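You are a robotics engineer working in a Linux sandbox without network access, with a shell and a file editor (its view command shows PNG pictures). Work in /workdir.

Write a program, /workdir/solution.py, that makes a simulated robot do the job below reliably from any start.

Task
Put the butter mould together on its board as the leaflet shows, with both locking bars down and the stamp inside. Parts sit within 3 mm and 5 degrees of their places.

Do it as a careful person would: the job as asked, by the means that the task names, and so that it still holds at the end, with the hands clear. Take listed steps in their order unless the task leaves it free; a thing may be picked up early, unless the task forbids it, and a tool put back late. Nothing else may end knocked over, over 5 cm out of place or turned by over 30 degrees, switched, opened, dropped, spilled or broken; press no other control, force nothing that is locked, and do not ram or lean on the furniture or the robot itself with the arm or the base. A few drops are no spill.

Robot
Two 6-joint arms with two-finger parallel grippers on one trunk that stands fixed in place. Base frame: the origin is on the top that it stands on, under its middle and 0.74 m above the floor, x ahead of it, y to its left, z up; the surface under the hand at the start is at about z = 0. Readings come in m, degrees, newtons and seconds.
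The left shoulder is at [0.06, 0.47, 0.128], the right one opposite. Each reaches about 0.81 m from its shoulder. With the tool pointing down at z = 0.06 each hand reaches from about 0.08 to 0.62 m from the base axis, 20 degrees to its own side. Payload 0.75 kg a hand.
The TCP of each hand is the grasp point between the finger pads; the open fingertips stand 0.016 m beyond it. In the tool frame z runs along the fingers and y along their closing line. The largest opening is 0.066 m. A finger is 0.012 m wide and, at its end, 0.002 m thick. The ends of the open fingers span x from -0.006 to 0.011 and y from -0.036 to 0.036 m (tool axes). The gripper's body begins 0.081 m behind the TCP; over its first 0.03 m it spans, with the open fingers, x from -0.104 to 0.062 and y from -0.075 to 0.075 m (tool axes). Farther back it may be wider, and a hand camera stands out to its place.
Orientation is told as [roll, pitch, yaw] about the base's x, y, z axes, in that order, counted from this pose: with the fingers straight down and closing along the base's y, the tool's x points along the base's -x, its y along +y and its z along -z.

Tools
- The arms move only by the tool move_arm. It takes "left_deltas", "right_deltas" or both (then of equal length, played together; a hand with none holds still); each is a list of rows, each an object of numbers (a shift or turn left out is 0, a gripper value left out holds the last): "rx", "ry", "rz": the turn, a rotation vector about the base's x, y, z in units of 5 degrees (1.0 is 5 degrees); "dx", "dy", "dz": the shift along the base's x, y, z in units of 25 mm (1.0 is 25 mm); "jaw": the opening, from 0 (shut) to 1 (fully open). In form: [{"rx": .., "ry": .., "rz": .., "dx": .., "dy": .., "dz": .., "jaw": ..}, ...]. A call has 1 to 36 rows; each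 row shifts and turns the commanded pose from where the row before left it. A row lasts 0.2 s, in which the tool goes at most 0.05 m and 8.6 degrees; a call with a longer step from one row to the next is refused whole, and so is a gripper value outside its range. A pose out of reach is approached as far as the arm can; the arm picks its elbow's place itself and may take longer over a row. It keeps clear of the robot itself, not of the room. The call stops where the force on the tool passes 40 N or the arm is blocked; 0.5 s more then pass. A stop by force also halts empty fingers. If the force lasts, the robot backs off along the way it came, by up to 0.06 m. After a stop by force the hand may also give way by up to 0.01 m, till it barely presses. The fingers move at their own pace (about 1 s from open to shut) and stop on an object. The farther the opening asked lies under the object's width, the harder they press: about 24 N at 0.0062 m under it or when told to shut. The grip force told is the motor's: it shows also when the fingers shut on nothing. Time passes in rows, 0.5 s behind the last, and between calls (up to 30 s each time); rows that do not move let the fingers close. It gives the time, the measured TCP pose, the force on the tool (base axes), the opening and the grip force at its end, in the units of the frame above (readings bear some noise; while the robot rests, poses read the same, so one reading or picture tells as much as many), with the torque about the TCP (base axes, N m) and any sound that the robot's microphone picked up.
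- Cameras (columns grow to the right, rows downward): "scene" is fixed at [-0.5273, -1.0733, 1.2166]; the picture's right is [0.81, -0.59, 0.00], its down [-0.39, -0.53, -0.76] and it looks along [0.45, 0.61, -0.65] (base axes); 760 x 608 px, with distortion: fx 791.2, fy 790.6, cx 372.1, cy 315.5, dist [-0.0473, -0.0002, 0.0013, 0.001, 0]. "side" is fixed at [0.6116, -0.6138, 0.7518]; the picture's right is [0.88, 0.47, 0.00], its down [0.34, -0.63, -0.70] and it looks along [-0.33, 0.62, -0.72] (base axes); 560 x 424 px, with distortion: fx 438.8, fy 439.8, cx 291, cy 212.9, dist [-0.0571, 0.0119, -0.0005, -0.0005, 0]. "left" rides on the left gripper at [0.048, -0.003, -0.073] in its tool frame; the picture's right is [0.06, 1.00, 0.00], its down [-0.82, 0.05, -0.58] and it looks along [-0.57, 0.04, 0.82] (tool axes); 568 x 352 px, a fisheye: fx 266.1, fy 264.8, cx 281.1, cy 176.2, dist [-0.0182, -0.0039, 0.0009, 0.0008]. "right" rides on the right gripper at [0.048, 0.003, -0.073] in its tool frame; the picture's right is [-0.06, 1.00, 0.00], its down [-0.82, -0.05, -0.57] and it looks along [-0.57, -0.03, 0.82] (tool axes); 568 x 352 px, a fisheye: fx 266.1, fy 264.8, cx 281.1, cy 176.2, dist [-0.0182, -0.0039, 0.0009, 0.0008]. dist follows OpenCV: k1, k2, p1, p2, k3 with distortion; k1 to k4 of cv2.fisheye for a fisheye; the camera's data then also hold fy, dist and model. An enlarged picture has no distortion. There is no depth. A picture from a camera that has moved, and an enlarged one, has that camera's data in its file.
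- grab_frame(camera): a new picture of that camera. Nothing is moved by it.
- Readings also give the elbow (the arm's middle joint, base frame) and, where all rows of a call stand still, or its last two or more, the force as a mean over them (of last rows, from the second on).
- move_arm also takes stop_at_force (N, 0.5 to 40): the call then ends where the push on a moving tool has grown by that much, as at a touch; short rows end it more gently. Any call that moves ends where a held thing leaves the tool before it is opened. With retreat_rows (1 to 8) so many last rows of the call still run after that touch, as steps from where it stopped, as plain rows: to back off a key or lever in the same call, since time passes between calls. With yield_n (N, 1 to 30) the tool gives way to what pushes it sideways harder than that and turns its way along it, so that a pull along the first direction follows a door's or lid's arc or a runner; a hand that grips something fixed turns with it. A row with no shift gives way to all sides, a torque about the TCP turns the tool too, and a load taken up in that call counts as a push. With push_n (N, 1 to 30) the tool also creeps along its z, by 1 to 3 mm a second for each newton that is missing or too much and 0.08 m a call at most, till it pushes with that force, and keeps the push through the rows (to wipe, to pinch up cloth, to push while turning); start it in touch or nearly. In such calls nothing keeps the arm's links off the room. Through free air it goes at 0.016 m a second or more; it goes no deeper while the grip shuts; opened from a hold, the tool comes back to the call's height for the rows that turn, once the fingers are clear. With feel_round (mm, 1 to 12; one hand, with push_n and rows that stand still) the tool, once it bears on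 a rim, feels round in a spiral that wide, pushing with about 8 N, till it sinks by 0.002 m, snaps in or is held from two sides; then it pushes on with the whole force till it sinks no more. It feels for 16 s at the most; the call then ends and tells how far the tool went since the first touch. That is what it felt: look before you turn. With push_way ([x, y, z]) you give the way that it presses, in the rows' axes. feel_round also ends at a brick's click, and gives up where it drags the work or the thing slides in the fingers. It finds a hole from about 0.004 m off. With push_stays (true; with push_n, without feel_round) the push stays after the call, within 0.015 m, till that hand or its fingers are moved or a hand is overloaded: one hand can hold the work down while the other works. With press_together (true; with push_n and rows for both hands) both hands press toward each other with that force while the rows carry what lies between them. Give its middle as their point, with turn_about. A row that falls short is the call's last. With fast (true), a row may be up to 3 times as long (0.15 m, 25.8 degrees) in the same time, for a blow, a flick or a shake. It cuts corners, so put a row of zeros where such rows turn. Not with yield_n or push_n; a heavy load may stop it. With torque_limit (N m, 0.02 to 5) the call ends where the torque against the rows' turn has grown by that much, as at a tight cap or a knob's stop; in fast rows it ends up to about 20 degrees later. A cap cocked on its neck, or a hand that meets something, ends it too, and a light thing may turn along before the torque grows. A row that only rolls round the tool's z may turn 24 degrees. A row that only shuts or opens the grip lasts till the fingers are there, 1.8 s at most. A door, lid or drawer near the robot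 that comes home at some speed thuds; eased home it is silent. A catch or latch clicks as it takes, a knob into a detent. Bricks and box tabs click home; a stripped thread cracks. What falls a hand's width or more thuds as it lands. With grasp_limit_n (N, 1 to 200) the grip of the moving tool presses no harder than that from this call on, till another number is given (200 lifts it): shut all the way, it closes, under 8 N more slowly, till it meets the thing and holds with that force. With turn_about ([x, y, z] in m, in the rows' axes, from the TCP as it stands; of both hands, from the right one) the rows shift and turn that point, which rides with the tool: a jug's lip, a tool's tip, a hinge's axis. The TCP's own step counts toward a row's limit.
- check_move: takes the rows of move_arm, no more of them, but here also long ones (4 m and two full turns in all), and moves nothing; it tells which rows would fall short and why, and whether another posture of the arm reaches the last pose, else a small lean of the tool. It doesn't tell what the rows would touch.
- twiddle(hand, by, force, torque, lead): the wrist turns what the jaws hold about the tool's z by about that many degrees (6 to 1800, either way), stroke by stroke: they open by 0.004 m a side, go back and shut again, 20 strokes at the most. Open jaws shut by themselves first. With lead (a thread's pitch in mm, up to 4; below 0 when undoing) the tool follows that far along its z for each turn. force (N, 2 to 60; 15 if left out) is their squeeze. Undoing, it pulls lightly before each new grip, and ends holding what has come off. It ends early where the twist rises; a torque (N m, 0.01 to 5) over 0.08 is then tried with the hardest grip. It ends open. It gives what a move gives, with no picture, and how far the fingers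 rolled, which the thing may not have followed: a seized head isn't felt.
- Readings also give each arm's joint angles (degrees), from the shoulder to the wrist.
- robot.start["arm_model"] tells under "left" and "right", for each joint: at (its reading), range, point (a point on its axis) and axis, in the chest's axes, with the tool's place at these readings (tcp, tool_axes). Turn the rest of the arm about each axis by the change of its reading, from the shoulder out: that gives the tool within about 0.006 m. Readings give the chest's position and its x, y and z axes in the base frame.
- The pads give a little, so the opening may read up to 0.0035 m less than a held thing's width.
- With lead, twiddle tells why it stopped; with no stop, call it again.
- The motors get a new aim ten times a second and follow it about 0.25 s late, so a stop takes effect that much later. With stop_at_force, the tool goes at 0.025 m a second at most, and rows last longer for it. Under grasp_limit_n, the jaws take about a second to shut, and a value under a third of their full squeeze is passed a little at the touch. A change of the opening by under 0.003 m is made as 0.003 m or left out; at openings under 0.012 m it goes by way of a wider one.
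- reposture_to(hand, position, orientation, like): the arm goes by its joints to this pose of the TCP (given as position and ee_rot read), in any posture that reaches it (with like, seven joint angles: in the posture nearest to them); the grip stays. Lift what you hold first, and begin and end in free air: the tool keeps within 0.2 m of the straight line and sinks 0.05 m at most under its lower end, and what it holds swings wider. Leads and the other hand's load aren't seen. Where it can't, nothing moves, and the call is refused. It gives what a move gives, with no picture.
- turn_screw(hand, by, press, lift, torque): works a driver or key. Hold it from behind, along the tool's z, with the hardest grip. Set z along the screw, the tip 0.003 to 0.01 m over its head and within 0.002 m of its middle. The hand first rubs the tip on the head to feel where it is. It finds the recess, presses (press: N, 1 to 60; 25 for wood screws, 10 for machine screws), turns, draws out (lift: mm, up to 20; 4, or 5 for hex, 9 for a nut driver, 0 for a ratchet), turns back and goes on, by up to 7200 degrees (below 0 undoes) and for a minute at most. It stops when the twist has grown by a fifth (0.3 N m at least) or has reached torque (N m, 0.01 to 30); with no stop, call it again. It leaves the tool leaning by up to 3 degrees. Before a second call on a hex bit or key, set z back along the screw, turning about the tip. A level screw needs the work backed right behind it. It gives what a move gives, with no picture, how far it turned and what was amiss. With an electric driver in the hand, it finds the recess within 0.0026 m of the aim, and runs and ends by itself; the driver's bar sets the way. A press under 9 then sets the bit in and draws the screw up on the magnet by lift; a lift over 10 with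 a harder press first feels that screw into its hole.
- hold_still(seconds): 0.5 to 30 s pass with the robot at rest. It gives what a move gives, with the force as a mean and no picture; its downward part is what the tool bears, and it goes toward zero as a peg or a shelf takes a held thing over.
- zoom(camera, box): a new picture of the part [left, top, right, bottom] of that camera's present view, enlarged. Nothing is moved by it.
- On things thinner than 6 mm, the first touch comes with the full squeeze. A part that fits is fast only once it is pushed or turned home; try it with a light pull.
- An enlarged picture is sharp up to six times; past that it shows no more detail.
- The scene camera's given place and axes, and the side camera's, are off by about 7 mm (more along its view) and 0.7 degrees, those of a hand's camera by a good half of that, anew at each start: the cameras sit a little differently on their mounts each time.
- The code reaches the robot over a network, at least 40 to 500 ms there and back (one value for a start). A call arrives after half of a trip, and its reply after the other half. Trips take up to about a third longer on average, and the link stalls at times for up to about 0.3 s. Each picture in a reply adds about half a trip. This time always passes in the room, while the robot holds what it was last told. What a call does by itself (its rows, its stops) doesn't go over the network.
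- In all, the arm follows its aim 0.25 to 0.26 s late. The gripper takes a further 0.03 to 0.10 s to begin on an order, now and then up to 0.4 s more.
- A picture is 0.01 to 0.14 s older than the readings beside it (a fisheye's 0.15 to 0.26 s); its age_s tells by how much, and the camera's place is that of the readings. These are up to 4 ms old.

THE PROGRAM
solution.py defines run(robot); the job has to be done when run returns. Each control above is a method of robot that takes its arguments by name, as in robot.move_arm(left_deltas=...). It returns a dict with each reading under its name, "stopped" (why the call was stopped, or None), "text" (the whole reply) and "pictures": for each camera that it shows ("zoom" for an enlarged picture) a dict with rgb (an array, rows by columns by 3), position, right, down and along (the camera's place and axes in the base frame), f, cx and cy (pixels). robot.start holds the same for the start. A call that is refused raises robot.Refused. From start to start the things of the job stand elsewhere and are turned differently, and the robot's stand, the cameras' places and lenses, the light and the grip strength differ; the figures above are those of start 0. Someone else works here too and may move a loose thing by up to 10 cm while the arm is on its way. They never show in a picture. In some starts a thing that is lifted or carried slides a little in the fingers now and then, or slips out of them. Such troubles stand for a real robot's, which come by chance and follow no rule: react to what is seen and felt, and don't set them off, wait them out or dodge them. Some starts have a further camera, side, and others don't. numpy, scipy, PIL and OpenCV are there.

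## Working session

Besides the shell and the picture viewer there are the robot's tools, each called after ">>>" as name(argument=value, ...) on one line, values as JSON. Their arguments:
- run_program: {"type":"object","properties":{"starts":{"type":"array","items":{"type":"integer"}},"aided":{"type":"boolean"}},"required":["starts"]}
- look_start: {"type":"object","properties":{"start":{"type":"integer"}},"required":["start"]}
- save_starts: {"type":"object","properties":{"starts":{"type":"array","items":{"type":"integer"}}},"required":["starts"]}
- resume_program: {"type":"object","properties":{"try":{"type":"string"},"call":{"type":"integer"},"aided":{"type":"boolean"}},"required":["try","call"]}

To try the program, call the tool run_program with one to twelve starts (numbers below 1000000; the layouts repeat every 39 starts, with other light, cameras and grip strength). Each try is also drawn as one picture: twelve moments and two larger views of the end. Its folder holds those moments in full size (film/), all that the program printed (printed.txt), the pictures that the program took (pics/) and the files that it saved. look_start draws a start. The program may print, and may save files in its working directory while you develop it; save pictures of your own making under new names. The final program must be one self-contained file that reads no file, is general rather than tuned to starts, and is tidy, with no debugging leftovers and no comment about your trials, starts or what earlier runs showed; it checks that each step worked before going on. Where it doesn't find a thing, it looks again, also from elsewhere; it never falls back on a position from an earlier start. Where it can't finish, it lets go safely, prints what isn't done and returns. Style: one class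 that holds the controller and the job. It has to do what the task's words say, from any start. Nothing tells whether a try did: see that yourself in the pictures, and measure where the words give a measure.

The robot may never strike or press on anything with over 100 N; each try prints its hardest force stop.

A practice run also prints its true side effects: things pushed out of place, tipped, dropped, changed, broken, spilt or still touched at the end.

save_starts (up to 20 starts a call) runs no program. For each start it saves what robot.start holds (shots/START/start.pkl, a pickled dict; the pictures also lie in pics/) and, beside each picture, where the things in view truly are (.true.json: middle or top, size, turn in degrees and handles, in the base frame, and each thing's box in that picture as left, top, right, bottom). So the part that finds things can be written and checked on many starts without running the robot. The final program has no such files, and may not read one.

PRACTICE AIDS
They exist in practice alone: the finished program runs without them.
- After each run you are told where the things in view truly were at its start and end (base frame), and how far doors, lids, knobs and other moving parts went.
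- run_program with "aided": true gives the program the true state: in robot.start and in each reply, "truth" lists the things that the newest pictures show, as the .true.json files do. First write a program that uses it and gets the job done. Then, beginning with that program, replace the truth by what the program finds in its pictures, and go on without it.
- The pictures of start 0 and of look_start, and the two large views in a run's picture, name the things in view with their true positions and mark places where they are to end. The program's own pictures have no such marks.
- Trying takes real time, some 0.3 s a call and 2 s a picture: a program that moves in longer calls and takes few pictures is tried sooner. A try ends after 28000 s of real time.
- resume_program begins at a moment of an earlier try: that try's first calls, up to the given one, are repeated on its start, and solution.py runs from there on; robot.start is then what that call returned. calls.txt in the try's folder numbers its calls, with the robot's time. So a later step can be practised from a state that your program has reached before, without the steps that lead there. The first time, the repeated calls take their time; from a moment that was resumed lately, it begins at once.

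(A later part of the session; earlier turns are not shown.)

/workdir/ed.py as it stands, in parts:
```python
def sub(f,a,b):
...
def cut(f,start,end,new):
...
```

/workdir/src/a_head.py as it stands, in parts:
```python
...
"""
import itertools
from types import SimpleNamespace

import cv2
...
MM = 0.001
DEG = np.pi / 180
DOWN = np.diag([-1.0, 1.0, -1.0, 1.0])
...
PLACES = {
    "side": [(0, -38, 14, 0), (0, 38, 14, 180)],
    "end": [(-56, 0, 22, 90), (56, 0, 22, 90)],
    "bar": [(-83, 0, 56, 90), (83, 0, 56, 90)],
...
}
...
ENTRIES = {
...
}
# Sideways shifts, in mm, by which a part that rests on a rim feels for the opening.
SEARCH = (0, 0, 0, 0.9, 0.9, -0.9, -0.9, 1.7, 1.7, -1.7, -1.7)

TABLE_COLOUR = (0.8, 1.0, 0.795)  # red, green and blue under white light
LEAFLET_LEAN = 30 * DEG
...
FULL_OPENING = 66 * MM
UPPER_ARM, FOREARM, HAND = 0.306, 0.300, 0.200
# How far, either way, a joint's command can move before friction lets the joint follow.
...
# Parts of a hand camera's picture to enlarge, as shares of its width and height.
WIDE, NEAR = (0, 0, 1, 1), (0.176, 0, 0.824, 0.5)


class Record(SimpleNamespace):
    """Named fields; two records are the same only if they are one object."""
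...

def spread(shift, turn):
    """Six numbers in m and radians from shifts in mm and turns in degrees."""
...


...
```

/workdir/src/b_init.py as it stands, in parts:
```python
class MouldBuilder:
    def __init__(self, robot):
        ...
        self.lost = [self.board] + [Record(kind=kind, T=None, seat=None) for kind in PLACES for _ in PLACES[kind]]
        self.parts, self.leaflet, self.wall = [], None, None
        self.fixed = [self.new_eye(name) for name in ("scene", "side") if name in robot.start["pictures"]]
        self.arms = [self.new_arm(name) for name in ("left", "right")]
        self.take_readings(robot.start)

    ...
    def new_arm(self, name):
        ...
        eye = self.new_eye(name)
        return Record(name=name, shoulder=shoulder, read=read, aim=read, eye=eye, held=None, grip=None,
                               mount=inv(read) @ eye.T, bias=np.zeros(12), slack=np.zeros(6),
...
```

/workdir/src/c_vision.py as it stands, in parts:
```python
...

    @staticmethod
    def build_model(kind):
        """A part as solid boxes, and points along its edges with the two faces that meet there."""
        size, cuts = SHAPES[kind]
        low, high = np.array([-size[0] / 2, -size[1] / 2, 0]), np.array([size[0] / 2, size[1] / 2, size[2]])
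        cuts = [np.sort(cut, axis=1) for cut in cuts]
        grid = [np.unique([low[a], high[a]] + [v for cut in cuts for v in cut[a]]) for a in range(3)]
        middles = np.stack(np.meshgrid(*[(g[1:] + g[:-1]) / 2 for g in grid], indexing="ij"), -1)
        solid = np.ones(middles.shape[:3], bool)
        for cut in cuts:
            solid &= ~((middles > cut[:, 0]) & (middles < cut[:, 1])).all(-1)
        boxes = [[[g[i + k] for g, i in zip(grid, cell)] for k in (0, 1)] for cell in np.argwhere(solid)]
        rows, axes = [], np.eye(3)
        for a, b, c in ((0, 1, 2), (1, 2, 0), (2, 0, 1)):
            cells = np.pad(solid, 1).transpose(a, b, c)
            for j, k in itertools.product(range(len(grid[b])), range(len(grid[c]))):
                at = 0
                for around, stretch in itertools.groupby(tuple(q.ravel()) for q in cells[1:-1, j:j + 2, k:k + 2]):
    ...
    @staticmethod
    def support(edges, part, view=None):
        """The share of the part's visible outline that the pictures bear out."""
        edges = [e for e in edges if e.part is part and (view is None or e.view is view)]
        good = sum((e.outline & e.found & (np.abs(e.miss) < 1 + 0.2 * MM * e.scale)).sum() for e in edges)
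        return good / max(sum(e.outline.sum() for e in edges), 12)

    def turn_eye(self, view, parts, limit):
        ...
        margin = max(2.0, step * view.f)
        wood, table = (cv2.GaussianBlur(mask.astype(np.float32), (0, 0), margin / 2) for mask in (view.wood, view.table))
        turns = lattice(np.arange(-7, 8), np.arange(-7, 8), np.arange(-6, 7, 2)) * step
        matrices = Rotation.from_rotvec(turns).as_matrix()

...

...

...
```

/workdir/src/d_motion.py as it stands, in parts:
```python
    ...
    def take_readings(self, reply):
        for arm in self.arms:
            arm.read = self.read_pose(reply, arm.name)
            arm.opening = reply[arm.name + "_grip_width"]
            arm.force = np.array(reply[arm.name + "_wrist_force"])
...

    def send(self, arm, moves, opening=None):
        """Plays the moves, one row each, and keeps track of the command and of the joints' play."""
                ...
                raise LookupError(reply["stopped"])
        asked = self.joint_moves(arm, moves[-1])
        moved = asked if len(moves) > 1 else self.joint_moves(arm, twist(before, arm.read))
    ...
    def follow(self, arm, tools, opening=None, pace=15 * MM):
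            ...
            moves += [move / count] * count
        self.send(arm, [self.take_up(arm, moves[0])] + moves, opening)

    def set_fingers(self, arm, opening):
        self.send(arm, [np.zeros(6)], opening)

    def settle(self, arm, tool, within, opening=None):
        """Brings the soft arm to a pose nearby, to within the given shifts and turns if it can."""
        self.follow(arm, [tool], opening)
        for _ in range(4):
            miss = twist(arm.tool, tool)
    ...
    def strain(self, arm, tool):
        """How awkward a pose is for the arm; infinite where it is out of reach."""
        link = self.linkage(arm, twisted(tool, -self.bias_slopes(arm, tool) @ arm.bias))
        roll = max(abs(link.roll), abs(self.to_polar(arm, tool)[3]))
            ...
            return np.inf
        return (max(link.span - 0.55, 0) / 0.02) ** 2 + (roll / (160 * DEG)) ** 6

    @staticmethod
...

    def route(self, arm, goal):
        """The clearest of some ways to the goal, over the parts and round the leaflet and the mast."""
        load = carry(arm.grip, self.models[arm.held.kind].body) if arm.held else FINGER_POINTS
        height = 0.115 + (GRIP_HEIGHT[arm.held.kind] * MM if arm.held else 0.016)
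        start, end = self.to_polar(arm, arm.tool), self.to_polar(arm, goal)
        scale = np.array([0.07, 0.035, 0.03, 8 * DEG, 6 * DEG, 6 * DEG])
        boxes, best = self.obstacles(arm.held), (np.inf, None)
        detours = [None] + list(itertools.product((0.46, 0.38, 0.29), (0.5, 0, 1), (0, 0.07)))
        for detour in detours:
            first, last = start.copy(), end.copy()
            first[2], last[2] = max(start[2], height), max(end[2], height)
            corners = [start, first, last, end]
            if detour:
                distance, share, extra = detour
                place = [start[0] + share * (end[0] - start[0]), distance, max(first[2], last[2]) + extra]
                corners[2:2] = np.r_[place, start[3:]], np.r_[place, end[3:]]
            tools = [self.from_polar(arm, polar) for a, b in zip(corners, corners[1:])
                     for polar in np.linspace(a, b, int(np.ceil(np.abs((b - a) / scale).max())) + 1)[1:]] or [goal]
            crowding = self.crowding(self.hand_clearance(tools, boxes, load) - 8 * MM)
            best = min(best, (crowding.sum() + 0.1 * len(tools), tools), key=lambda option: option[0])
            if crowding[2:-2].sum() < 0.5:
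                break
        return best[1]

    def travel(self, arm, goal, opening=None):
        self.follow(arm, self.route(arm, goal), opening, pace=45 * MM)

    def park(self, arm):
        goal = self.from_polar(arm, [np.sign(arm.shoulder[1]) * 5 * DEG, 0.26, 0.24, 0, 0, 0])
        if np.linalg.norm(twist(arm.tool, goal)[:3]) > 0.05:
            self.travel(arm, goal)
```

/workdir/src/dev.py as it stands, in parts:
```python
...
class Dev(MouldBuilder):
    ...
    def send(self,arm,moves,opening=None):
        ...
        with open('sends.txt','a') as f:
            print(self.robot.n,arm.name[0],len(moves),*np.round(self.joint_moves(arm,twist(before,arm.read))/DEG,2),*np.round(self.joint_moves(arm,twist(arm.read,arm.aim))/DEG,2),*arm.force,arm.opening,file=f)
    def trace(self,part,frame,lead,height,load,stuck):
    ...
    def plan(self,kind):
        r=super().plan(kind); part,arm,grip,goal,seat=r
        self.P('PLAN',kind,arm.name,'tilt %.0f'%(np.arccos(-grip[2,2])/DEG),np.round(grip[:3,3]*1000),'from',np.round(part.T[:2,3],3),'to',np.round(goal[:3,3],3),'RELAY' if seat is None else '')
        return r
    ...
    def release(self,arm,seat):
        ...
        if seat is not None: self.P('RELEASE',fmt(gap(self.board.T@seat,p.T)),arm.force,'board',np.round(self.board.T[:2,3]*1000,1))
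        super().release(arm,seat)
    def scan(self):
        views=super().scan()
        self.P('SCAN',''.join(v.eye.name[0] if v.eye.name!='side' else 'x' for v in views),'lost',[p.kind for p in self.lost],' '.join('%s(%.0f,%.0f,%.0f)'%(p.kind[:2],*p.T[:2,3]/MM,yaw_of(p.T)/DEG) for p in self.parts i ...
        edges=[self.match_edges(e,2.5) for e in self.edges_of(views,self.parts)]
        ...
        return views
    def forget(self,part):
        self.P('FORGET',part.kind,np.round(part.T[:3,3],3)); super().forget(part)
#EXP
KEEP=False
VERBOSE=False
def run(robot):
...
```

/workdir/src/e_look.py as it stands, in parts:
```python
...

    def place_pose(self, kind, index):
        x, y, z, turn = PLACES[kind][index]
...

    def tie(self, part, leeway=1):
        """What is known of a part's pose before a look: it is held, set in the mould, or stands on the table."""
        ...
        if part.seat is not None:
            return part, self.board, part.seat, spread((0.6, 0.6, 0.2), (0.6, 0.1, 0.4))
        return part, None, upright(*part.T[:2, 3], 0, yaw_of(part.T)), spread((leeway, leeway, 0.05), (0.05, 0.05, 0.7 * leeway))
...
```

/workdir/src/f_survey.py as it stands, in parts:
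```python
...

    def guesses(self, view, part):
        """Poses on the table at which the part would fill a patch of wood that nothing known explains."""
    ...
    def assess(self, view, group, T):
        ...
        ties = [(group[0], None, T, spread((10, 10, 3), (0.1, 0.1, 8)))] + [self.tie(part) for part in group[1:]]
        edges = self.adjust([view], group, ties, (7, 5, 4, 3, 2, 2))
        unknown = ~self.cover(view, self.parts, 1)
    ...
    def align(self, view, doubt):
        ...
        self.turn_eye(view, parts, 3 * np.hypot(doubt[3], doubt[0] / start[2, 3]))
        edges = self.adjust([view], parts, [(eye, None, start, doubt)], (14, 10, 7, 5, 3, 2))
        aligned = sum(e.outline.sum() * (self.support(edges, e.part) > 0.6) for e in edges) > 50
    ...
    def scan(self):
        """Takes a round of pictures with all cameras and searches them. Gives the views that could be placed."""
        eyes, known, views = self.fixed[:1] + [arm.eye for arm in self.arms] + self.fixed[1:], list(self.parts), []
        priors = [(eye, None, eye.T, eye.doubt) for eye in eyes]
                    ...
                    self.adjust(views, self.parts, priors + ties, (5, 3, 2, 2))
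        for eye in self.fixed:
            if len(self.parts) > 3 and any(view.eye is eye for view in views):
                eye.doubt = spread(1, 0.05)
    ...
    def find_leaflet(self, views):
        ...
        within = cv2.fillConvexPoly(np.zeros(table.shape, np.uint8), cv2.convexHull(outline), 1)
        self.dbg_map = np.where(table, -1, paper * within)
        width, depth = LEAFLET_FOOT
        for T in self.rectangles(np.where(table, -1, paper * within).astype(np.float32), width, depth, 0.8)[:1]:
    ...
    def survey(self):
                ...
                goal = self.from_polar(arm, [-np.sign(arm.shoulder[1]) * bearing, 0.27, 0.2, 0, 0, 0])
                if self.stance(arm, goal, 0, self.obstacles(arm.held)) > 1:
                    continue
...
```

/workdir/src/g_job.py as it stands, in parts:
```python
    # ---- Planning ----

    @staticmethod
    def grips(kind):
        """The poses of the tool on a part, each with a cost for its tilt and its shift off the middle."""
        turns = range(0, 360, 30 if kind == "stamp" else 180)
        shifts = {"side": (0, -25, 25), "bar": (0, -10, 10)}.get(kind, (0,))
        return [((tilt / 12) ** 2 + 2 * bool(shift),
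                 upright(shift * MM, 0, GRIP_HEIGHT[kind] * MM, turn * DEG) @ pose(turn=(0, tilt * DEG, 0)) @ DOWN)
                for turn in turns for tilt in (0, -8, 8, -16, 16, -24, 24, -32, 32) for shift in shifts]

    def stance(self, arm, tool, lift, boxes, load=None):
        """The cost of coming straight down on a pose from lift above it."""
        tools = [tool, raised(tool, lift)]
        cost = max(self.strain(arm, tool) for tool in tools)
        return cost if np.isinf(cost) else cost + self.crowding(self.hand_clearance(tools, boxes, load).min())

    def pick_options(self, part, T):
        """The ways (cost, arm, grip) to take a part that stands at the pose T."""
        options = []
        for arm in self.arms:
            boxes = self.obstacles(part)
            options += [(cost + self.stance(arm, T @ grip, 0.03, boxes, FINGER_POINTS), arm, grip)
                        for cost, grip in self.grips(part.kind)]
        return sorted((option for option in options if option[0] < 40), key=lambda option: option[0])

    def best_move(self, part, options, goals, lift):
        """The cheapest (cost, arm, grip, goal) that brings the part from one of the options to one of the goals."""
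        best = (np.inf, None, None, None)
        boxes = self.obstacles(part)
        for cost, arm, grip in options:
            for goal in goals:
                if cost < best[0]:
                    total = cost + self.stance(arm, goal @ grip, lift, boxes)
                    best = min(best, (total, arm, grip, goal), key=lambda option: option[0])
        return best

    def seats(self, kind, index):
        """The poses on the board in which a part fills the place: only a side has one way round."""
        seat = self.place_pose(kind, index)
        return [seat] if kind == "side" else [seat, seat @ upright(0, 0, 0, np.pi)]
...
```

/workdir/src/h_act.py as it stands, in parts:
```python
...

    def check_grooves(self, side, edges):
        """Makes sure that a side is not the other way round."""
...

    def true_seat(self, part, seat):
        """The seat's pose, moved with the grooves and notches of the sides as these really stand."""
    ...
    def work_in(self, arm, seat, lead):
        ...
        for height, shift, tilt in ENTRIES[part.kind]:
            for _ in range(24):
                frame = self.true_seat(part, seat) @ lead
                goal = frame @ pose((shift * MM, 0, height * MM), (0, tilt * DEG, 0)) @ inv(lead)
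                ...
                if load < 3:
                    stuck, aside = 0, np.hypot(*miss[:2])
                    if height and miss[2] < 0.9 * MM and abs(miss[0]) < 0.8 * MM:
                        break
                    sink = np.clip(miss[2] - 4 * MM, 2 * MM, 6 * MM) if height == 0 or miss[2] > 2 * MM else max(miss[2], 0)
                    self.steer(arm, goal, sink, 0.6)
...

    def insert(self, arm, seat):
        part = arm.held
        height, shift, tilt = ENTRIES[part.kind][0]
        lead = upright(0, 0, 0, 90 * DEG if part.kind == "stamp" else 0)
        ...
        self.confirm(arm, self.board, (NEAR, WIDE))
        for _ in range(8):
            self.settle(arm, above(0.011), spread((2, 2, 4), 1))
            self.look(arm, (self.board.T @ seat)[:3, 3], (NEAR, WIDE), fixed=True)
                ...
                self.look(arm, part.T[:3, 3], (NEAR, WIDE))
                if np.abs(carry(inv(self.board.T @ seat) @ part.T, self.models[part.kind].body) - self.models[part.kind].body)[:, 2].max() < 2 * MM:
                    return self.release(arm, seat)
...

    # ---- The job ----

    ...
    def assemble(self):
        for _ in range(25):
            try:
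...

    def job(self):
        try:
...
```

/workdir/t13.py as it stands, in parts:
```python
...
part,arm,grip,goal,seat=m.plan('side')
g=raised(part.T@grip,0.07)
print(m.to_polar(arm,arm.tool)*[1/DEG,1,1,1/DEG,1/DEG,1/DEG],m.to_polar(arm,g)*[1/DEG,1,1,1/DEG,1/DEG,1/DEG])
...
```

```bash
cd /workdir && cp -r src src_013 && cat > e1.py <<'EOF'
from ed import *
# ---- head
sub('a_head.py','import itertools\nfrom types','import itertools\nimport re\nfrom types')
sub('a_head.py','''# Sideways shifts, in mm, by''','''# Rolls about its length, in degrees, at which a fallen part lies on the table or leans on something.
FALLEN = {"side": 90, "end": 90, "bar": 90, "stamp": 101.5}
LEANING = (25, 50, 70)
# Sideways shifts, in mm, by''')
sub('a_head.py','''UPPER_ARM, FOREARM''','''TRAVEL_HEIGHT = 115 * MM
UPPER_ARM, FOREARM''')
sub('a_head.py','''def spread(shift''','''def tilt_of(T, axis=2):
    """How far one of the pose's axes is off the vertical, whichever way it points."""
    return np.arccos(min(abs(T[2, axis]), 1))


def withdrawn(T, grip, distance):
    """The tool at a distance from its grip on a part: above an upright part, else backward along the fingers."""
    return raised(T @ grip, distance) if T[2, 2] > 0.99 else T @ grip @ pose((0, 0, -distance))


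def spread(shift''')
# ---- init
sub('b_init.py','''        self.parts, self.leaflet, self.wall = [], None, None
''','''        self.parts, self.leaflet, self.wall = [], None, None
        self.table = np.ones((len(MAP_X), len(MAP_Y)), np.float32)
        self.random = np.random.default_rng(0)
''')
cut('b_init.py','        return Record(name=name, shoulder',None,'''        return Record(name=name, shoulder=shoulder, read=read, eye=eye, mount=inv(read) @ eye.T, bias=np.zeros(12),
                      slack=np.zeros(6), last_look=None, mishaps=[], held=None, grip=None, hold=None, taken_from=None)

''')
# ---- vision
sub('c_vision.py','''    def support(edges, part, view=None):
        """The share of the part's visible outline that the pictures bear out."""
        edges = [e for e in edges if e.part is part and (view is None or e.view is view)]''','''    def support(edges, part, least=12):
        """The share of the part's visible outline that the pictures bear out."""
        edges = [e for e in edges if e.part is part]''')
sub('c_vision.py','for e in edges), 12)','for e in edges), least)')
sub('c_vision.py','''        wood, table = (cv2.GaussianBlur(mask.astype(np.float32), (0, 0), margin / 2) for mask in (view.wood, view.table))''',
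'''        wood, table = (cv2.GaussianBlur(mask.astype(np.float32), (0, 0), margin / 2)
                       for mask in (view.wood, view.table + 0.6 * view.paper))''')
# ---- motion
cut('d_motion.py','    def send(self','        asked = self.joint_moves','''    @staticmethod
    def rows_for(moves):
        return [dict(zip(("dx", "dy", "dz", "rx", "ry", "rz"), map(float, move / spread(25, 5)))) for move in moves]

    def send(self, arm, moves, opening=None):
        """Plays the moves, one row each, and keeps track of the joints' play."""
        rows, before = self.rows_for(moves), arm.read
        if opening is not None:
            rows[0]["jaw"] = float(np.clip(opening / FULL_OPENING, 0, 1))
        for at in range(0, len(rows), 36):
            reply = self.robot.move_arm(**{arm.name + "_deltas": rows[at:at + 36]})
            self.take_readings(reply)
            if arm.held and arm.opening < arm.hold.width - 5 * MM:
                self.lose(arm)
            if reply["stopped"]:
                raise LookupError(reply["stopped"])
''')
sub('d_motion.py','''        self.send(arm, [self.take_up(arm, moves[0])] + moves, opening)
''','''        self.send(arm, [self.take_up(arm, moves[0])] + moves, opening)
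        if (np.abs(twist(arm.read, last)) > spread(35, 8)).any():
            arm.mishaps.append(tools[-1])
            raise LookupError(f"the {arm.name} hand did not arrive")
''')
sub('d_motion.py','''        self.follow(arm, [tool], opening)
        for _ in range(4):''','''        if opening or (np.abs(twist(arm.tool, tool)) > within).any():
            self.follow(arm, [tool], opening)
        for _ in range(4):''')
sub('d_motion.py','''        """How awkward a pose is for the arm; infinite where it is out of reach."""
''','''        """How awkward a pose is for the arm, counting the mishaps that it had there; infinite out of reach."""
        if tool[2, 2] > -np.cos(75 * DEG):
            return np.inf
''')
sub('d_motion.py','''        return (max(link.span - 0.55, 0) / 0.02) ** 2 + (roll / (160 * DEG)) ** 6
''','''        mishaps = sum((np.abs(twist(tool, other)) < spread((25, 25, 100), 12)).all() for other in arm.mishaps)
        return (max(link.span - 0.55, 0) / 0.02) ** 2 + (roll / (160 * DEG)) ** 6 + 8 * mishaps
''')
cut('d_motion.py','    def route(self','    def park(self','''    def route(self, arm, goal):
        """A way to the goal over the parts, with its corners moved about till it is clear of all else too."""
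        load = carry(arm.grip, self.models[arm.held.kind].body) if arm.held else FINGER_POINTS
        height = TRAVEL_HEIGHT - min((np.r_[load, self.hand_points] @ T[2, :3]).min() for T in (arm.tool, goal))
        start, end, boxes = self.to_polar(arm, arm.tool), self.to_polar(arm, goal), self.obstacles(arm.held)
        step = np.array([4 * DEG, 35 * MM, 30 * MM, 8 * DEG, 6 * DEG, 6 * DEG])

        def way_by(corners):
            corners[:, 2] = np.clip(corners[:, 2], height, 0.36)
            stops = np.vstack([start, corners, end])
            tools = [self.from_polar(arm, polar) for a, b in zip(stops, stops[1:])
                     for polar in np.linspace(a, b, int(np.ceil(np.abs((b - a) / step).max())) + 1)[1:]] or [goal]
            costs = self.crowding(self.hand_clearance(tools, boxes, load) - 8 * MM)
            costs += np.minimum([self.strain(arm, tool) / 5 for tool in tools], 10)
            clear = all(cost < 1 or tool[2, 3] < height - 5 * MM for cost, tool in zip(costs, tools))
            return Record(corners=corners, tools=tools, cost=costs.sum() + 0.1 * len(tools), clear=clear)

        best = way_by(np.linspace(start, end, 4))
        for _ in range(150):
            if best.clear:
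                break
            corners, (first, last) = best.corners.copy(), np.sort(self.random.integers(0, 4, 2))
            corners[first:last + 1] += self.random.normal(size=6) * (self.random.random(6) < 0.3) * step * [2, 2, 1.5, 6, 2, 2]
            best = min(best, way_by(corners), key=lambda way: way.cost)
        return best.tools

    def travel(self, arm, goal, opening=None):
        """Goes to the goal by a way in which the robot finds no hindrance."""
        for _ in range(3):
            tools = self.route(arm, goal)
            checked = tools[::-(len(tools) // 36 + 1)][::-1]
            reads = [arm.read] + [self.reading_for(arm, tool) for tool in checked]
            reply = self.robot.check_move(**{arm.name + "_deltas": self.rows_for(map(twist, reads, reads[1:]))})
            hindrance = re.search(r"\\(row (\\d+): (?!the arm is stretched)", reply["text"])
            if not hindrance:
                return self.follow(arm, tools, opening, pace=45 * MM)
            arm.mishaps.append(checked[int(hindrance[1]) - 1])
        arm.mishaps.append(goal)
        raise LookupError(f"the {arm.name} arm finds no way")

''')
# ---- look
cut('e_look.py','    def tie(self',None,'''    def grounded(self, kind, T):
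        """The pose, raised or lowered till the part touches the table."""
        return raised(T, -carry(T, self.models[kind].body)[:, 2].min())

    def squared(self, kind, T):
        """The nearest pose in which the part has a face on the table."""
        axis = np.abs(T[2, :3]).argmax()
        turn = unit(np.cross(T[:3, axis] * np.sign(T[2, axis]), [0, 0, 1])) * tilt_of(T, axis)
        return self.grounded(kind, twisted(T, np.r_[0, 0, 0, turn]))

    def tie(self, part, leeway=1):
        """What is known of a part's pose before a look: it is held, set in the mould, leans, or rests on the table."""
        for arm in self.arms:
            if arm.held is part:
                slide = gap(np.eye(4), arm.grip @ arm.hold.T)
                expected = pose(slide[:3] * [1, 0, 1], slide[3:] * [0, 1, 0]) @ inv(arm.hold.T)
                pinched = np.abs(arm.hold.T[:3, 1]) > 0.7
                doubt = spread(2, 2) if part.kind == "stamp" else spread(2 - 1.6 * pinched, 0.45 + 1.55 * pinched)
                return part, arm.eye, inv(arm.mount) @ expected, doubt
        if part.seat is not None:
            return part, self.board, part.seat, spread((0.6, 0.6, 0.2), (0.6, 0.1, 0.4))
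        vertical = np.abs(part.T[2, :3]) > np.cos(3 * DEG)
        if not vertical.any():
            return part, None, self.grounded(part.kind, part.T), spread(2 * leeway, 2 * leeway)
        doubt = spread(np.where(vertical, 0.05, leeway), np.where(vertical, 0.7 * leeway, 0.05))
        return part, None, self.squared(part.kind, part.T), doubt

    def find_in_hand(self, arm, views):
        """Searches for the held part where it may have slid to between the fingers."""
        part, tool, first, best = arm.held, arm.eye.T @ inv(arm.mount), arm.grip, (0, arm.grip)
        for turn, x, z in lattice((0, -12, 12, -25, 25), (0, -8, 8), (0, 8, 16)):
            arm.grip = pose((x * MM, 0, z * MM), (0, turn * DEG, 0)) @ first
            part.T = tool @ arm.grip
            support = self.support(self.adjust(views, [part], [self.tie(part)], WIDE_SPANS), part)
            best = max(best, (support, inv(tool) @ part.T), key=lambda fit: fit[0])
            if support > 0.88:
                break
        arm.grip, part.T = best[1], tool @ best[1]

    def look(self, arm, centre, zooms=(NEAR,), fixed=False):
        """Fits the hand's camera, and the parts near the centre, to new pictures. Gives the matched edges."""
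        views, held, doubt = [self.snap(arm.eye, shares) for shares in zooms], arm.held, arm.eye.doubt
        parts = [part for part in without(self.parts, [held]) if np.hypot(*(part.T[:2, 3] - centre[:2])) < 0.25 or part is self.board]
        ties = [(arm.eye, None, arm.eye.T, doubt)] + [self.tie(part) for part in parts]
        if doubt[3] > 0.5 * DEG:
            self.turn_eye(views[0], parts, 3 * doubt[3])
        if held:
            held.T = arm.eye.T @ inv(arm.mount) @ arm.grip
            parts, ties = parts + [held], ties + [self.tie(held)]
        edges = self.adjust(views, parts, ties, WIDE_SPANS if doubt[3] > 0.5 * DEG else WIDE_SPANS[2:])
        if held and self.support(edges, held) < 0.75:
            self.find_in_hand(arm, views)
            ties[-1] = self.tie(held)
            edges = self.adjust(views, parts, ties, WIDE_SPANS[2:])
        placed = sum(e.outline.sum() for e in edges if e.part is not held and self.support(edges, e.part) > 0.5) > 20
        if fixed:
            others = [view for view in (self.snap_around(eye, centre, 0.16) for eye in self.fixed) if view]
            ties += [(view.eye, None, view.eye.T, view.eye.doubt) for view in others]
            edges = self.adjust(views + others, parts, ties, (8, 5, 4, 3, 2, 2) if placed else (28, 20) + WIDE_SPANS)
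            placed = placed or self.support([e for e in edges if e.view in others], held) > 0.6
        if held:
            arm.grip = arm.mount @ inv(arm.eye.T) @ held.T
        if placed:
            self.learn_bias(arm, arm.eye.T @ inv(arm.mount))
        self.update(arm)
        return edges

''')
sub('a_head.py','''WIDE, NEAR = (0, 0, 1, 1), (0.176, 0, 0.824, 0.5)
''','''WIDE, NEAR = (0, 0, 1, 1), (0.176, 0, 0.824, 0.5)
# How far, in pixels, the rounds of a fit look for an edge.
WIDE_SPANS = (14, 10, 7, 5, 3, 2)
''')
sub('f_survey.py','(14, 10, 7, 5, 3, 2))','WIDE_SPANS)')
# ---- survey
cut('f_survey.py','    def guesses(self','    def forget(self','''    def patches(self, view, size):
        """Poses on the table at which a box would fill a patch of wood that nothing known explains."""
        image = 1.0 * (view.wood & ~self.cover(view, self.parts)) - view.table
        evidence = np.min([self.from_above(view, image, share * size[2]) for share in (0.1, 0.35, 0.65, 0.9)], axis=0)
        return self.rectangles(np.minimum(evidence, 2 * self.table - 1), size[0], size[1], 0.9)

    def guesses(self, view, part):
        """The poses that a lost part may have. One that was seen before may have fallen over since."""
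        model = self.models[part.kind]
        turns = [upright(0, 0, 0, turn) for turn in (0, np.pi)[:1 + (part.kind == "side")]]
        spots = self.patches(view, model.size)
        if part is self.board:
            return [max(T, T @ upright(0, 0, 0, np.pi), key=lambda pose: pose[:3, 0] @ part.T[:3, 0]) for T in spots]
        poses = [T @ turn for T in spots for turn in turns]
        if part.T is None:
            return poses
        middle, boxes = np.array([0, 0, model.size[2] / 2]), self.obstacles()
        centres = [raised(T, middle[2]) for T in spots[:2]]
        centres += [raised(T, model.size[1] / 2) for T in self.patches(view, model.size[[0, 2, 1]])[:2]]
        for centre, turn, sign, roll in itertools.product(centres, turns, (-1, 1), (FALLEN[part.kind],) + LEANING):
            T = centre @ turn @ pose(turn=(sign * roll * DEG, 0, 0)) @ pose(-middle)
            sight = centre[:3, 3] - view.eye.T[:3, 3]
            T = pose(sight * (self.grounded(part.kind, T)[2, 3] - T[2, 3]) / sight[2]) @ T
            if roll not in LEANING or abs(self.clearance([T], boxes, model.body)[0]) < 10 * MM:
                poses.append(T)
        return poses + [self.squared(part.kind, part.T)]

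    def assess(self, view, group, T):
        """Fits a part, with those that it carries, to the picture from a guess. Gives (quality, pose)."""
        for part in group:
            part.T = T if part.seat is None else T @ part.seat
        vertical = np.abs(T[2, :3]) > 0.999
        doubt = spread(10 - 7 * vertical, 0.1 + 8 * vertical) if vertical.any() else spread(6, 8)
        edges = self.adjust([view], group, [(group[0], None, T, doubt)] + [self.tie(part) for part in group[1:]], (10, 7, 5, 3, 2, 2))
        unknown = ~self.cover(view, self.parts, 1)
        inner, around = self.cover(view, group, -2), self.cover(view, group, 4) & ~self.cover(view, group, 2)
        uv, local = self.project(view, carry(group[0].T, self.models[group[0].kind].body))
        shown = ((uv > 0) & (uv < view.size) & (local[:, 2:] > 0.02)).all(1).mean() * share_of(unknown & ~view.robot, inner)
        flaws = share_of(~view.wood, inner & unknown & ~view.robot) + share_of(view.wood & unknown, around)
        unlikely = (share_of(view.table, around) < 0.3) + 0.02 * (T[2, 2] < 0.999) + 0.02 * (not vertical.any())
        return self.support(edges, group[0]) - 0.8 * flaws - max(0.75 - shown, 0) / 2 - unlikely, group[0].T

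    def discover(self, view):
        """Takes in the lost parts that the picture shows, the surest first."""
        while True:
            options = []
            for part in {part.kind: part for part in self.lost if part.seat is None}.values():
                group = [part] + [other for other in self.lost if part is self.board and other.seat is not None]
                copies = [Record(**vars(other)) for other in group]
                options += [(*self.assess(view, copies, T), group) for T in self.guesses(view, part)]
            quality, T, group = max(options, key=lambda option: option[0], default=(0, None, None))
            if quality < 0.84:
                return
            for part in group:
                part.T = T if part.seat is None else T @ part.seat
            self.parts, self.lost = self.parts + group, without(self.lost, group)

    def find_seated(self, view):
        """Takes in a part that was lost above its place and has dropped into it."""
        for part in [part for part in self.lost if part.T is not None and self.board in self.parts]:
            for seat in self.free_seats(part.kind):
                trial = Record(kind=part.kind, T=self.board.T @ seat, seat=seat)
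                if part in self.lost and (np.abs(gap(trial.T, part.T)) < spread((30, 30, 150), 45)).all():
                    if self.support(self.adjust([view], [trial], [self.tie(trial)], (3, 2)), trial, 30) > 0.85:
                        part.T, part.seat = trial.T, seat
                        self.parts, self.lost = self.parts + [part], without(self.lost, [part])

''')
sub('e_look.py',"            return part, self.board, part.seat,","            return part, board or self.board, part.seat,")
sub('e_look.py',"def tie(self, part, leeway=1):","def tie(self, part, leeway=1, board=None):")
sub('f_survey.py',"[(group[0], None, T, doubt)] + [self.tie(part) for part in group[1:]], (10, 7, 5, 3, 2, 2))","ties, (10, 7, 5, 3, 2, 2))")
sub('f_survey.py',"        edges = self.adjust([view], group, ties","        ties = [(group[0], None, T, doubt)] + [self.tie(part, board=group[0]) for part in group[1:]]\n        edges = self.adjust([view], group, ties")
cut('f_survey.py','        eyes, known, views =','        for eye in self.fixed:\n            if len','''        missed = [part.T[:3, 3] * [1, 1, 0] for part in self.lost if part.T is not None and self.parts]
        close = [arm.eye for arm in self.arms if arm.eye.doubt[3] < 0.7 * DEG
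                 and any(np.hypot(*(place - arm.tool[:3, 3])[:2]) < 0.15 for place in missed)]
        eyes = list(dict.fromkeys(close + self.fixed[:1] + [arm.eye for arm in self.arms] + self.fixed))
        priors, known, views = [(eye, None, eye.T, eye.doubt) for eye in eyes], list(self.parts), []
        for eye in eyes:
            if eye in self.fixed:
                balls = [(place, 0.18) for place in missed[:2]] + [((0.22, y, 0), 0.4) for y in (0, -0.3, 0.3)]
                pictures = [self.snap_around(eye, *ball) for ball in balls]
            else:
                pictures = [self.snap(eye, shares) for shares in (WIDE, NEAR)]
            for view in filter(None, pictures):
                placed = any(other.eye is eye for other in views)
                if placed or self.align(view, eye.doubt + spread(0 if known else 15, 0)) or eye in close + self.fixed[:1]:
                    views.append(view)
                    self.drop_absent(view)
                    self.find_seated(view)
                    self.discover(view)
                    ties = [self.tie(part, 1 if part in known else 30) for part in self.parts]
                    self.adjust(views, self.parts, priors + ties, (5, 3, 2, 2))
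''')
sub('f_survey.py','''        self.dbg_map = np.where(table, -1, paper * within)
''','''        self.table = within.astype(np.float32)
''')
sub('f_survey.py','self.stance(arm, goal, 0, self.obstacles(arm.held))','self.stance(arm, [goal], self.obstacles(arm.held))')
# ---- plan
open('/workdir/src/g_job.py','w').write('''    # ---- Planning ----

    def holds(self, kind, T):
        """The ways to hold a part that rests at the pose T, with the turns in which it can then be set down.

        A part that lies flat is taken by its edges and stood on end. One that stands on end is
        taken aslant by its faces and stood upright. Only an upright one is taken to its place.
        """
        _, thickness, height = self.models[kind].size
        frame, width, depth, behind = pose((0, 0, GRIP_HEIGHT[kind] * MM)), GRIP_WIDTH[kind] * MM, 60 * MM, 0
        turns, tilts, shifts, rests = (0, 180), (24, 32, 40, 48, 56), (0, -20, 20), [np.eye(4)]
        if T[2, 2] > 0.75:
            turns, tilts, depth = range(0, 360, 30 if kind == "stamp" else 180), (0, 8, 16, 24, 32), 46 * MM
            shifts = {"side": (0, -25, 25), "bar": (0, -10, 10)}.get(kind, (0,))
        elif kind == "stamp":
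            turns, tilts, shifts = (90, 270), (56, 64, 72), (0,)
        elif tilt_of(T, 0) > 45 * DEG:
            up = np.sign(T[2, 1])
            frame = pose((0, up * (1.5 * MM - thickness / 2), height / 2), (-up * np.pi / 2, 0, 0))
            width, depth, behind, tilts = height, 30 * MM, 16 * MM, (18, 26, 34, 40)
            shifts = {"end": (-20, 20), "bar": (0, -10, 10)}.get(kind, (0,))
            rests = [self.grounded(kind, pose(turn=(0, sign * np.pi / 2, 0))) for sign in (-1, 1)]
        holds = [Record(T=frame @ upright(shift * MM, 0, 0, turn * DEG) @ pose(turn=(0, tilt * DEG, 0)) @ raised(DOWN, behind),
                        cost=2 * bool(shift), width=width, depth=depth, rests=rests, seats=T[2, 2] > 0.75)
                 for turn in turns for tilt in {*tilts, *np.negative(tilts)} for shift in shifts]
        boxes = [(np.eye(4), *box) for box in self.models[kind].hull]
        room = self.clearance([hold.T for hold in holds], boxes, self.hand_points[self.hand_points[:, 2] < -59 * MM])
        return [hold for hold, free in zip(holds, room) if free > 4 * MM]

    def stance(self, arm, tools, boxes, load=None):
        """The cost of working at the first of the poses, coming from the others."""
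        cost = max(self.strain(arm, tool) for tool in tools) + (tilt_of(tools[0]) / (17 * DEG)) ** 2
        return cost if np.isinf(cost) else cost + self.crowding(self.hand_clearance(tools, boxes, load).min())

    def pick_options(self, part, T):
        """The ways (cost, arm, hold) to take a part that rests at the pose T."""
        boxes = self.obstacles(part)
        options = [(hold.cost + self.stance(arm, [T @ hold.T, withdrawn(T, hold.T, 0.04)], boxes, FINGER_POINTS), arm, hold)
                   for hold in self.holds(part.kind, T) for arm in self.arms]
        return sorted((option for option in options if option[0] < 60), key=lambda option: option[0])

    def best_move(self, part, options, goals, lift):
        """The cheapest (cost, arm, hold, goal) that brings the part from one of the options to one of the goals."""
        best, boxes = (np.inf, None, None, None), self.obstacles(part)
        for (cost, arm, hold), goal in itertools.product(options, goals):
            if cost < best[0]:
                total = cost + self.stance(arm, [goal @ hold.T, withdrawn(goal, hold.T, lift)], boxes)
                best = min(best, (total, arm, hold, goal), key=lambda option: option[0])
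        return best

    def free_seats(self, kind):
        """The poses on the board in which a part would fill an empty place: only a side has one way round."""
        taken = [part.seat[:3, 3] for part in self.parts if part.kind == kind and part.seat is not None]
        seats = [upright(x * MM, y * MM, z * MM, (turn + more) * DEG) for x, y, z, turn in PLACES[kind]
                 for more in (0, 180)[:1 + (kind != "side")]]
        return [seat for seat in seats if not any(np.allclose(seat[:3, 3], place) for place in taken)]

    def relay(self, part, options, goals, lift):
        """A move that sets the part down on a free spot, from where one of the arms gets it on toward a goal."""
        hold, on_table = options[0][2], cv2.erode(self.table, np.ones((31, 31)), borderValue=0)
        cells = lattice(MAP_X, MAP_Y)[on_table.ravel() > 0]
        far = np.max([np.linalg.norm(cells - arm.shoulder[:2], axis=1) for arm in self.arms], axis=0)
        chosen = self.random.choice(np.flatnonzero(far < 0.8), 1500)
        spots = [upright(*cells[k], 0, self.random.uniform(0, 2 * np.pi)) @ hold.rests[k % len(hold.rests)] for k in chosen]
        room = self.clearance(spots, self.obstacles(part), self.models[part.kind].body)
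        order = np.argsort(np.maximum(far[chosen], 0.52 if hold.seats else 0.65) + 2 * np.maximum(0.06 - room, 0))
        best = (np.inf, None, None, None)
        for index in order[room[order] > 0.02][:150]:
            first = self.best_move(part, options, [spots[index]], 0.04)
            total = first[0] + self.crowding(room[index] / 2)
            if total < best[0]:
                onward = self.pick_options(part, spots[index]) or [(np.inf, None, None)]
                total += self.best_move(part, onward, goals, lift)[0] if spots[index][2, 2] > 0.5 else onward[0][0]
                best = min(best, (total, *first[1:]), key=lambda option: option[0])
            if best[0] < 1.5:
                break
        return best

    def plan(self, kind):
        """The next move for a part of this kind: (part, arm, hold, goal, seat). A relay has no seat."""
        goals, lift = [self.board.T @ seat for seat in self.free_seats(kind)], ENTRIES[kind][0][0] * MM + 0.01
        loose = [(arm.held, [(0, arm, Record(**{**vars(arm.hold), "T": inv(arm.grip)}))]) for arm in self.arms if arm.held] or [
            (part, self.pick_options(part, part.T)) for part in self.parts if part.kind == kind and part.seat is None]
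        moves = [(self.best_move(part, [option for option in options if option[2].seats], goals, lift), part, options)
                 for part, options in loose if options]
        for (cost, arm, hold, goal), part, options in sorted(moves, key=lambda move: move[0][0]):
            if cost > 6:
                other = self.relay(part, options, goals, lift)
                if other[0] + 5 < cost:
                    return (part, *other[1:], None)
            if arm:
                return part, arm, hold, goal, inv(self.board.T) @ goal
        raise RuntimeError(f"no arm can bring the {kind} to its place")

''')
cut('e_look.py','    def place_pose','    def grounded','')
# ---- act
cut('h_act.py','    def check_grooves','    def true_seat','''    def check_way_round(self, part, edges):
        """Makes sure that the part's grooves and notches are on the sides on which they were thought to be."""
        middle, others = pose((0, 0, self.models[part.kind].size[2] / 2)), without(self.parts, [part])
        fits = [(self.support(edges, part) + 0.03, part)]
        for axis in np.eye(3):
            turned = Record(kind=part.kind, T=part.T @ middle @ pose(turn=axis * np.pi) @ inv(middle))
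            seen = [self.visible_edges(e.view, turned, others + [turned]) for e in edges if e.part is part]
            if turned.T[2, 2] > -0.7:
                fits.append((self.support([self.match_edges(e, 2.5) for e in seen if len(e.point)], turned), turned))
        best = max(fits, key=lambda fit: fit[0])[1]
        if best is not part:
            part.T = best.T
            raise LookupError(f"the {part.kind} is the other way round")

    def pick(self, arm, part, hold):
        self.travel(arm, withdrawn(part.T, hold.T, hold.depth + 25 * MM), hold.width + 30 * MM)
        self.confirm(arm, part, (WIDE,))
        self.settle(arm, withdrawn(part.T, hold.T, hold.depth), spread((3, 3, 5), 1.5), hold.width + 15 * MM)
        edges = self.confirm(arm, part, (NEAR,))
        if part.kind in ("side", "bar"):
            self.check_way_round(part, edges)
        if not hold.seats:
            self.settle(arm, withdrawn(part.T, hold.T, hold.depth - 6 * MM), spread((1, 1, 3), 1))
            self.confirm(arm, part, (NEAR, WIDE))
        arrived = self.settle(arm, part.T @ hold.T, spread((1.2, 1.2, 2), 1))
        if arrived:
            self.set_fingers(arm, 0)
        if not arrived or abs(arm.opening - hold.width + 1 * MM) > 3 * MM:
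            arm.mishaps.append(arm.tool)
            raise LookupError(f"the fingers missed the {part.kind}")
        arm.held, arm.hold, arm.grip, arm.taken_from = part, hold, inv(arm.tool) @ part.T, part.T
        self.follow(arm, [raised(arm.tool, 0.04)])
        self.confirm(arm, part, (NEAR, WIDE))

    def unload(self, arm):
        """Takes back the push with which the hand bears on something."""
        self.send(arm, [np.r_[0, 0, np.clip(arm.force[2] / STIFFNESS, 0, 12 * MM), 0, 0, 0]])

    def release(self, arm, seat):
        """Takes the load off the part, opens the fingers a little and draws them off it."""
        self.unload(arm)
        part, arm.held = arm.held, None
        part.seat, part.T = seat, self.squared(part.kind, part.T) if seat is None else part.T
        self.set_fingers(arm, arm.hold.width + (10 if part.kind == "bar" and seat is not None else 18) * MM)
        self.follow(arm, [withdrawn(part.T, inv(part.T) @ arm.tool, distance) for distance in (0.015, 0.05)])

''')
sub('h_act.py','''                    stuck, aside = 0, np.hypot(*miss[:2])
                    if height and miss[2] < 0.9 * MM and abs(miss[0]) < 0.8 * MM:
                        break
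''','''                    stuck, level = 0, level + (miss[2] < 0.9 * MM)
                    if height and miss[2] < 0.9 * MM and (abs(miss[0]) < 0.8 * MM or level > 3):
                        break
''')
sub('h_act.py','''            for _ in range(24):
''','''            level = 0
            for _ in range(24):
''')
sub('h_act.py','''    def insert(self, arm, seat):
''','''    def insert(self, arm, seat):
        """Sets the held part into its place and lets go of it. Gives whether that worked."""
''')
sub('h_act.py','for _ in range(8):\n            self.settle','for _ in range(5):\n            self.settle')
cut('h_act.py','                if np.abs(carry(inv(self.board.T @ seat)','    # ---- The job','''                body = self.models[part.kind].body
                if (carry(inv(self.board.T @ seat) @ part.T, body) - body)[:, 2].max() < 3 * MM:
                    self.release(arm, seat)
                    return True
            self.unload(arm)
            self.follow(arm, [raised(arm.tool, above(0.011)[2, 3] - arm.tool[2, 3])], pace=8 * MM)
        return False

    def set_down(self, arm, goal):
        """Sets the held part on the table, square to it."""
        self.travel(arm, raised(goal, 0.035) @ inv(arm.grip))
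        for height in (0.018, 0.01):
            self.look(arm, arm.held.T[:3, 3], (NEAR, WIDE), fixed=True)
            self.settle(arm, raised(goal, height) @ inv(arm.grip), spread((5, 5, 4), 0.8))
        baseline = arm.force[2]
        for _ in range(14):
            self.steer(arm, goal, 2.5 * MM, 0)
            if arm.force[2] - baseline > (3.5 if arm.held.T[2, 3] - goal[2, 3] < 3 * MM else 8):
                break
        self.release(arm, None)

    def move_part(self, kind):
        part, arm, hold, goal, seat = self.plan(kind)
        for other in without(self.arms, [arm]):
            self.park(other)
        if arm.held is None:
            self.pick(arm, part, hold)
        if seat is None:
            self.set_down(arm, goal)
        elif not self.insert(arm, seat):
            arm.mishaps.append(goal @ hold.T)
            self.set_down(arm, self.squared(kind, arm.taken_from))
            raise LookupError(f"the {kind} did not go into its place")
        self.confirm(arm, part, (NEAR, WIDE))

''')
cut('h_act.py','''        for arm in self.arms:
            self.park(arm)''',None,'''        for arm in self.arms:
            self.put_away(arm)
''')
sub('h_act.py','''    def job(self):''','''    def put_away(self, arm):
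        """Puts back what the hand still holds and takes the arm out of the way."""
        for _ in range(3):
            try:
                self.draw_back()
                if arm.held:
                    self.set_down(arm, self.squared(arm.held.kind, arm.taken_from))
                return self.park(arm)
            except (LookupError, self.robot.Refused) as trouble:
                print(f"While clearing away: {trouble}.")

    def job(self):''')
sub('h_act.py','for _ in range(25):','for _ in range(SETBACKS):')
sub('a_head.py','''TABLE_COLOUR =''','''SETBACKS = 25  # so often the robot looks again and goes on, before it gives up

TABLE_COLOUR =''')
# ---- dev
sub('dev.py',"""*np.round(self.joint_moves(arm,twist(arm.read,arm.aim))/DEG,2),""","""*np.round(arm.read[:3,3]*1000,1),""")
sub('dev.py',"""part,arm,grip,goal,seat=r
""","""part,arm,hold,goal,seat=r; grip=hold.T
""")
sub('dev.py',"""'tilt %.0f'%(np.arccos(-grip[2,2])/DEG)""","""'lean %.0f>%.0f'%(tilt_of(part.T@grip)/DEG,tilt_of(goal@grip)/DEG),'up',np.round(part.T[2,:3],2)""")
sub('dev.py',"""' '.join('%s(%.0f,%.0f,%.0f)'%(p.kind[:2],*p.T[:2,3]/MM,yaw_of(p.T)/DEG) for""","""' '.join('%s(%.0f,%.0f,%.0f%s)'%(p.kind[:2],*p.T[:2,3]/MM,yaw_of(p.T)/DEG,'' if p.T[2,2]>.999 else ' up%s'%np.round(p.T[2,:3],2)) for""")
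sub('dev.py',"KEEP=False","KEEP=False\nSETBACKS=8")
sub('dev.py',"        super().release(arm,seat)","        else: self.P('SETDOWN',np.round(p.T[2,:3],3),'low %.1f'%(carry(p.T,self.models[p.kind].body)[:,2].min()/MM),arm.force)\n        super().release(arm,seat)")
EOF
python3 e1.py && python3 build.py lib && sed -i 's/a.seat=m.place_pose(.side.,0)/a.seat=m.free_seats("side")[0]/; s/raised(part.T@grip,0.07)/raised(part.T@grip.T,0.07)/' t13.py && time python3 t13.py
```

```text
[-79.90516627   0.40507091   0.105      -10.89483373   4.2
   3.7       ] [-1.15372418e+02  4.36172466e-01  1.11000000e-01 -1.06275817e+01
  0.00000000e+00  8.00000000e+00]
[-82. 374. 116. -11.   2.   4.] [115. 100.] 26
[-83. 343. 127. -11.  -1.   4.] [101. 130.] 37
[-85. 312. 138. -11.  -3.   4.] [ 88. 159.] 49
[-86. 281. 150. -11.  -5.   4.] [ 77. 190.] 62
[-90. 283. 150. -11.  -6.   4.] [ 60. 188.] 46
[-93. 284. 150. -11.  -6.   4.] [ 44. 186.] 38
[-97. 286. 150. -11.  -6.   4.] [ 27. 186.] 33
[-100.  288.  150.  -11.   -6.    5.] [  9. 187.] 26
[-103.  289.  150.  -11.   -7.    5.] [ -8. 189.] 22
[-107.  291.  150.  -11.   -7.    5.] [-25. 191.] 25
[-111.  295.  150.  -12.   -6.    6.] [-45. 195.] 32
[-115.  298.  150.  -14.   -5.    6.] [-65. 199.] 56
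[-119.  302.  150.  -16.   -4.    7.] [-85. 206.] 77
[-119.  335.  150.  -16.   -3.    7.] [-104.  177.] 65
[-120.  369.  150.  -16.   -2.    7.] [-123.  150.] 43
[-120.  403.  150.  -16.   -1.    8.] [-142.  122.] 37
[-121.  436.  150.  -16.    0.    8.] [-162.   95.] 31
[-118.  436.  130.  -13.    0.    8.] [-145.   85.] 22
[-115.  436.  111.  -11.    0.    8.] [-127.   76.] 7
real	0m0.772s
user	0m0.830s
sys	0m0.069s
```

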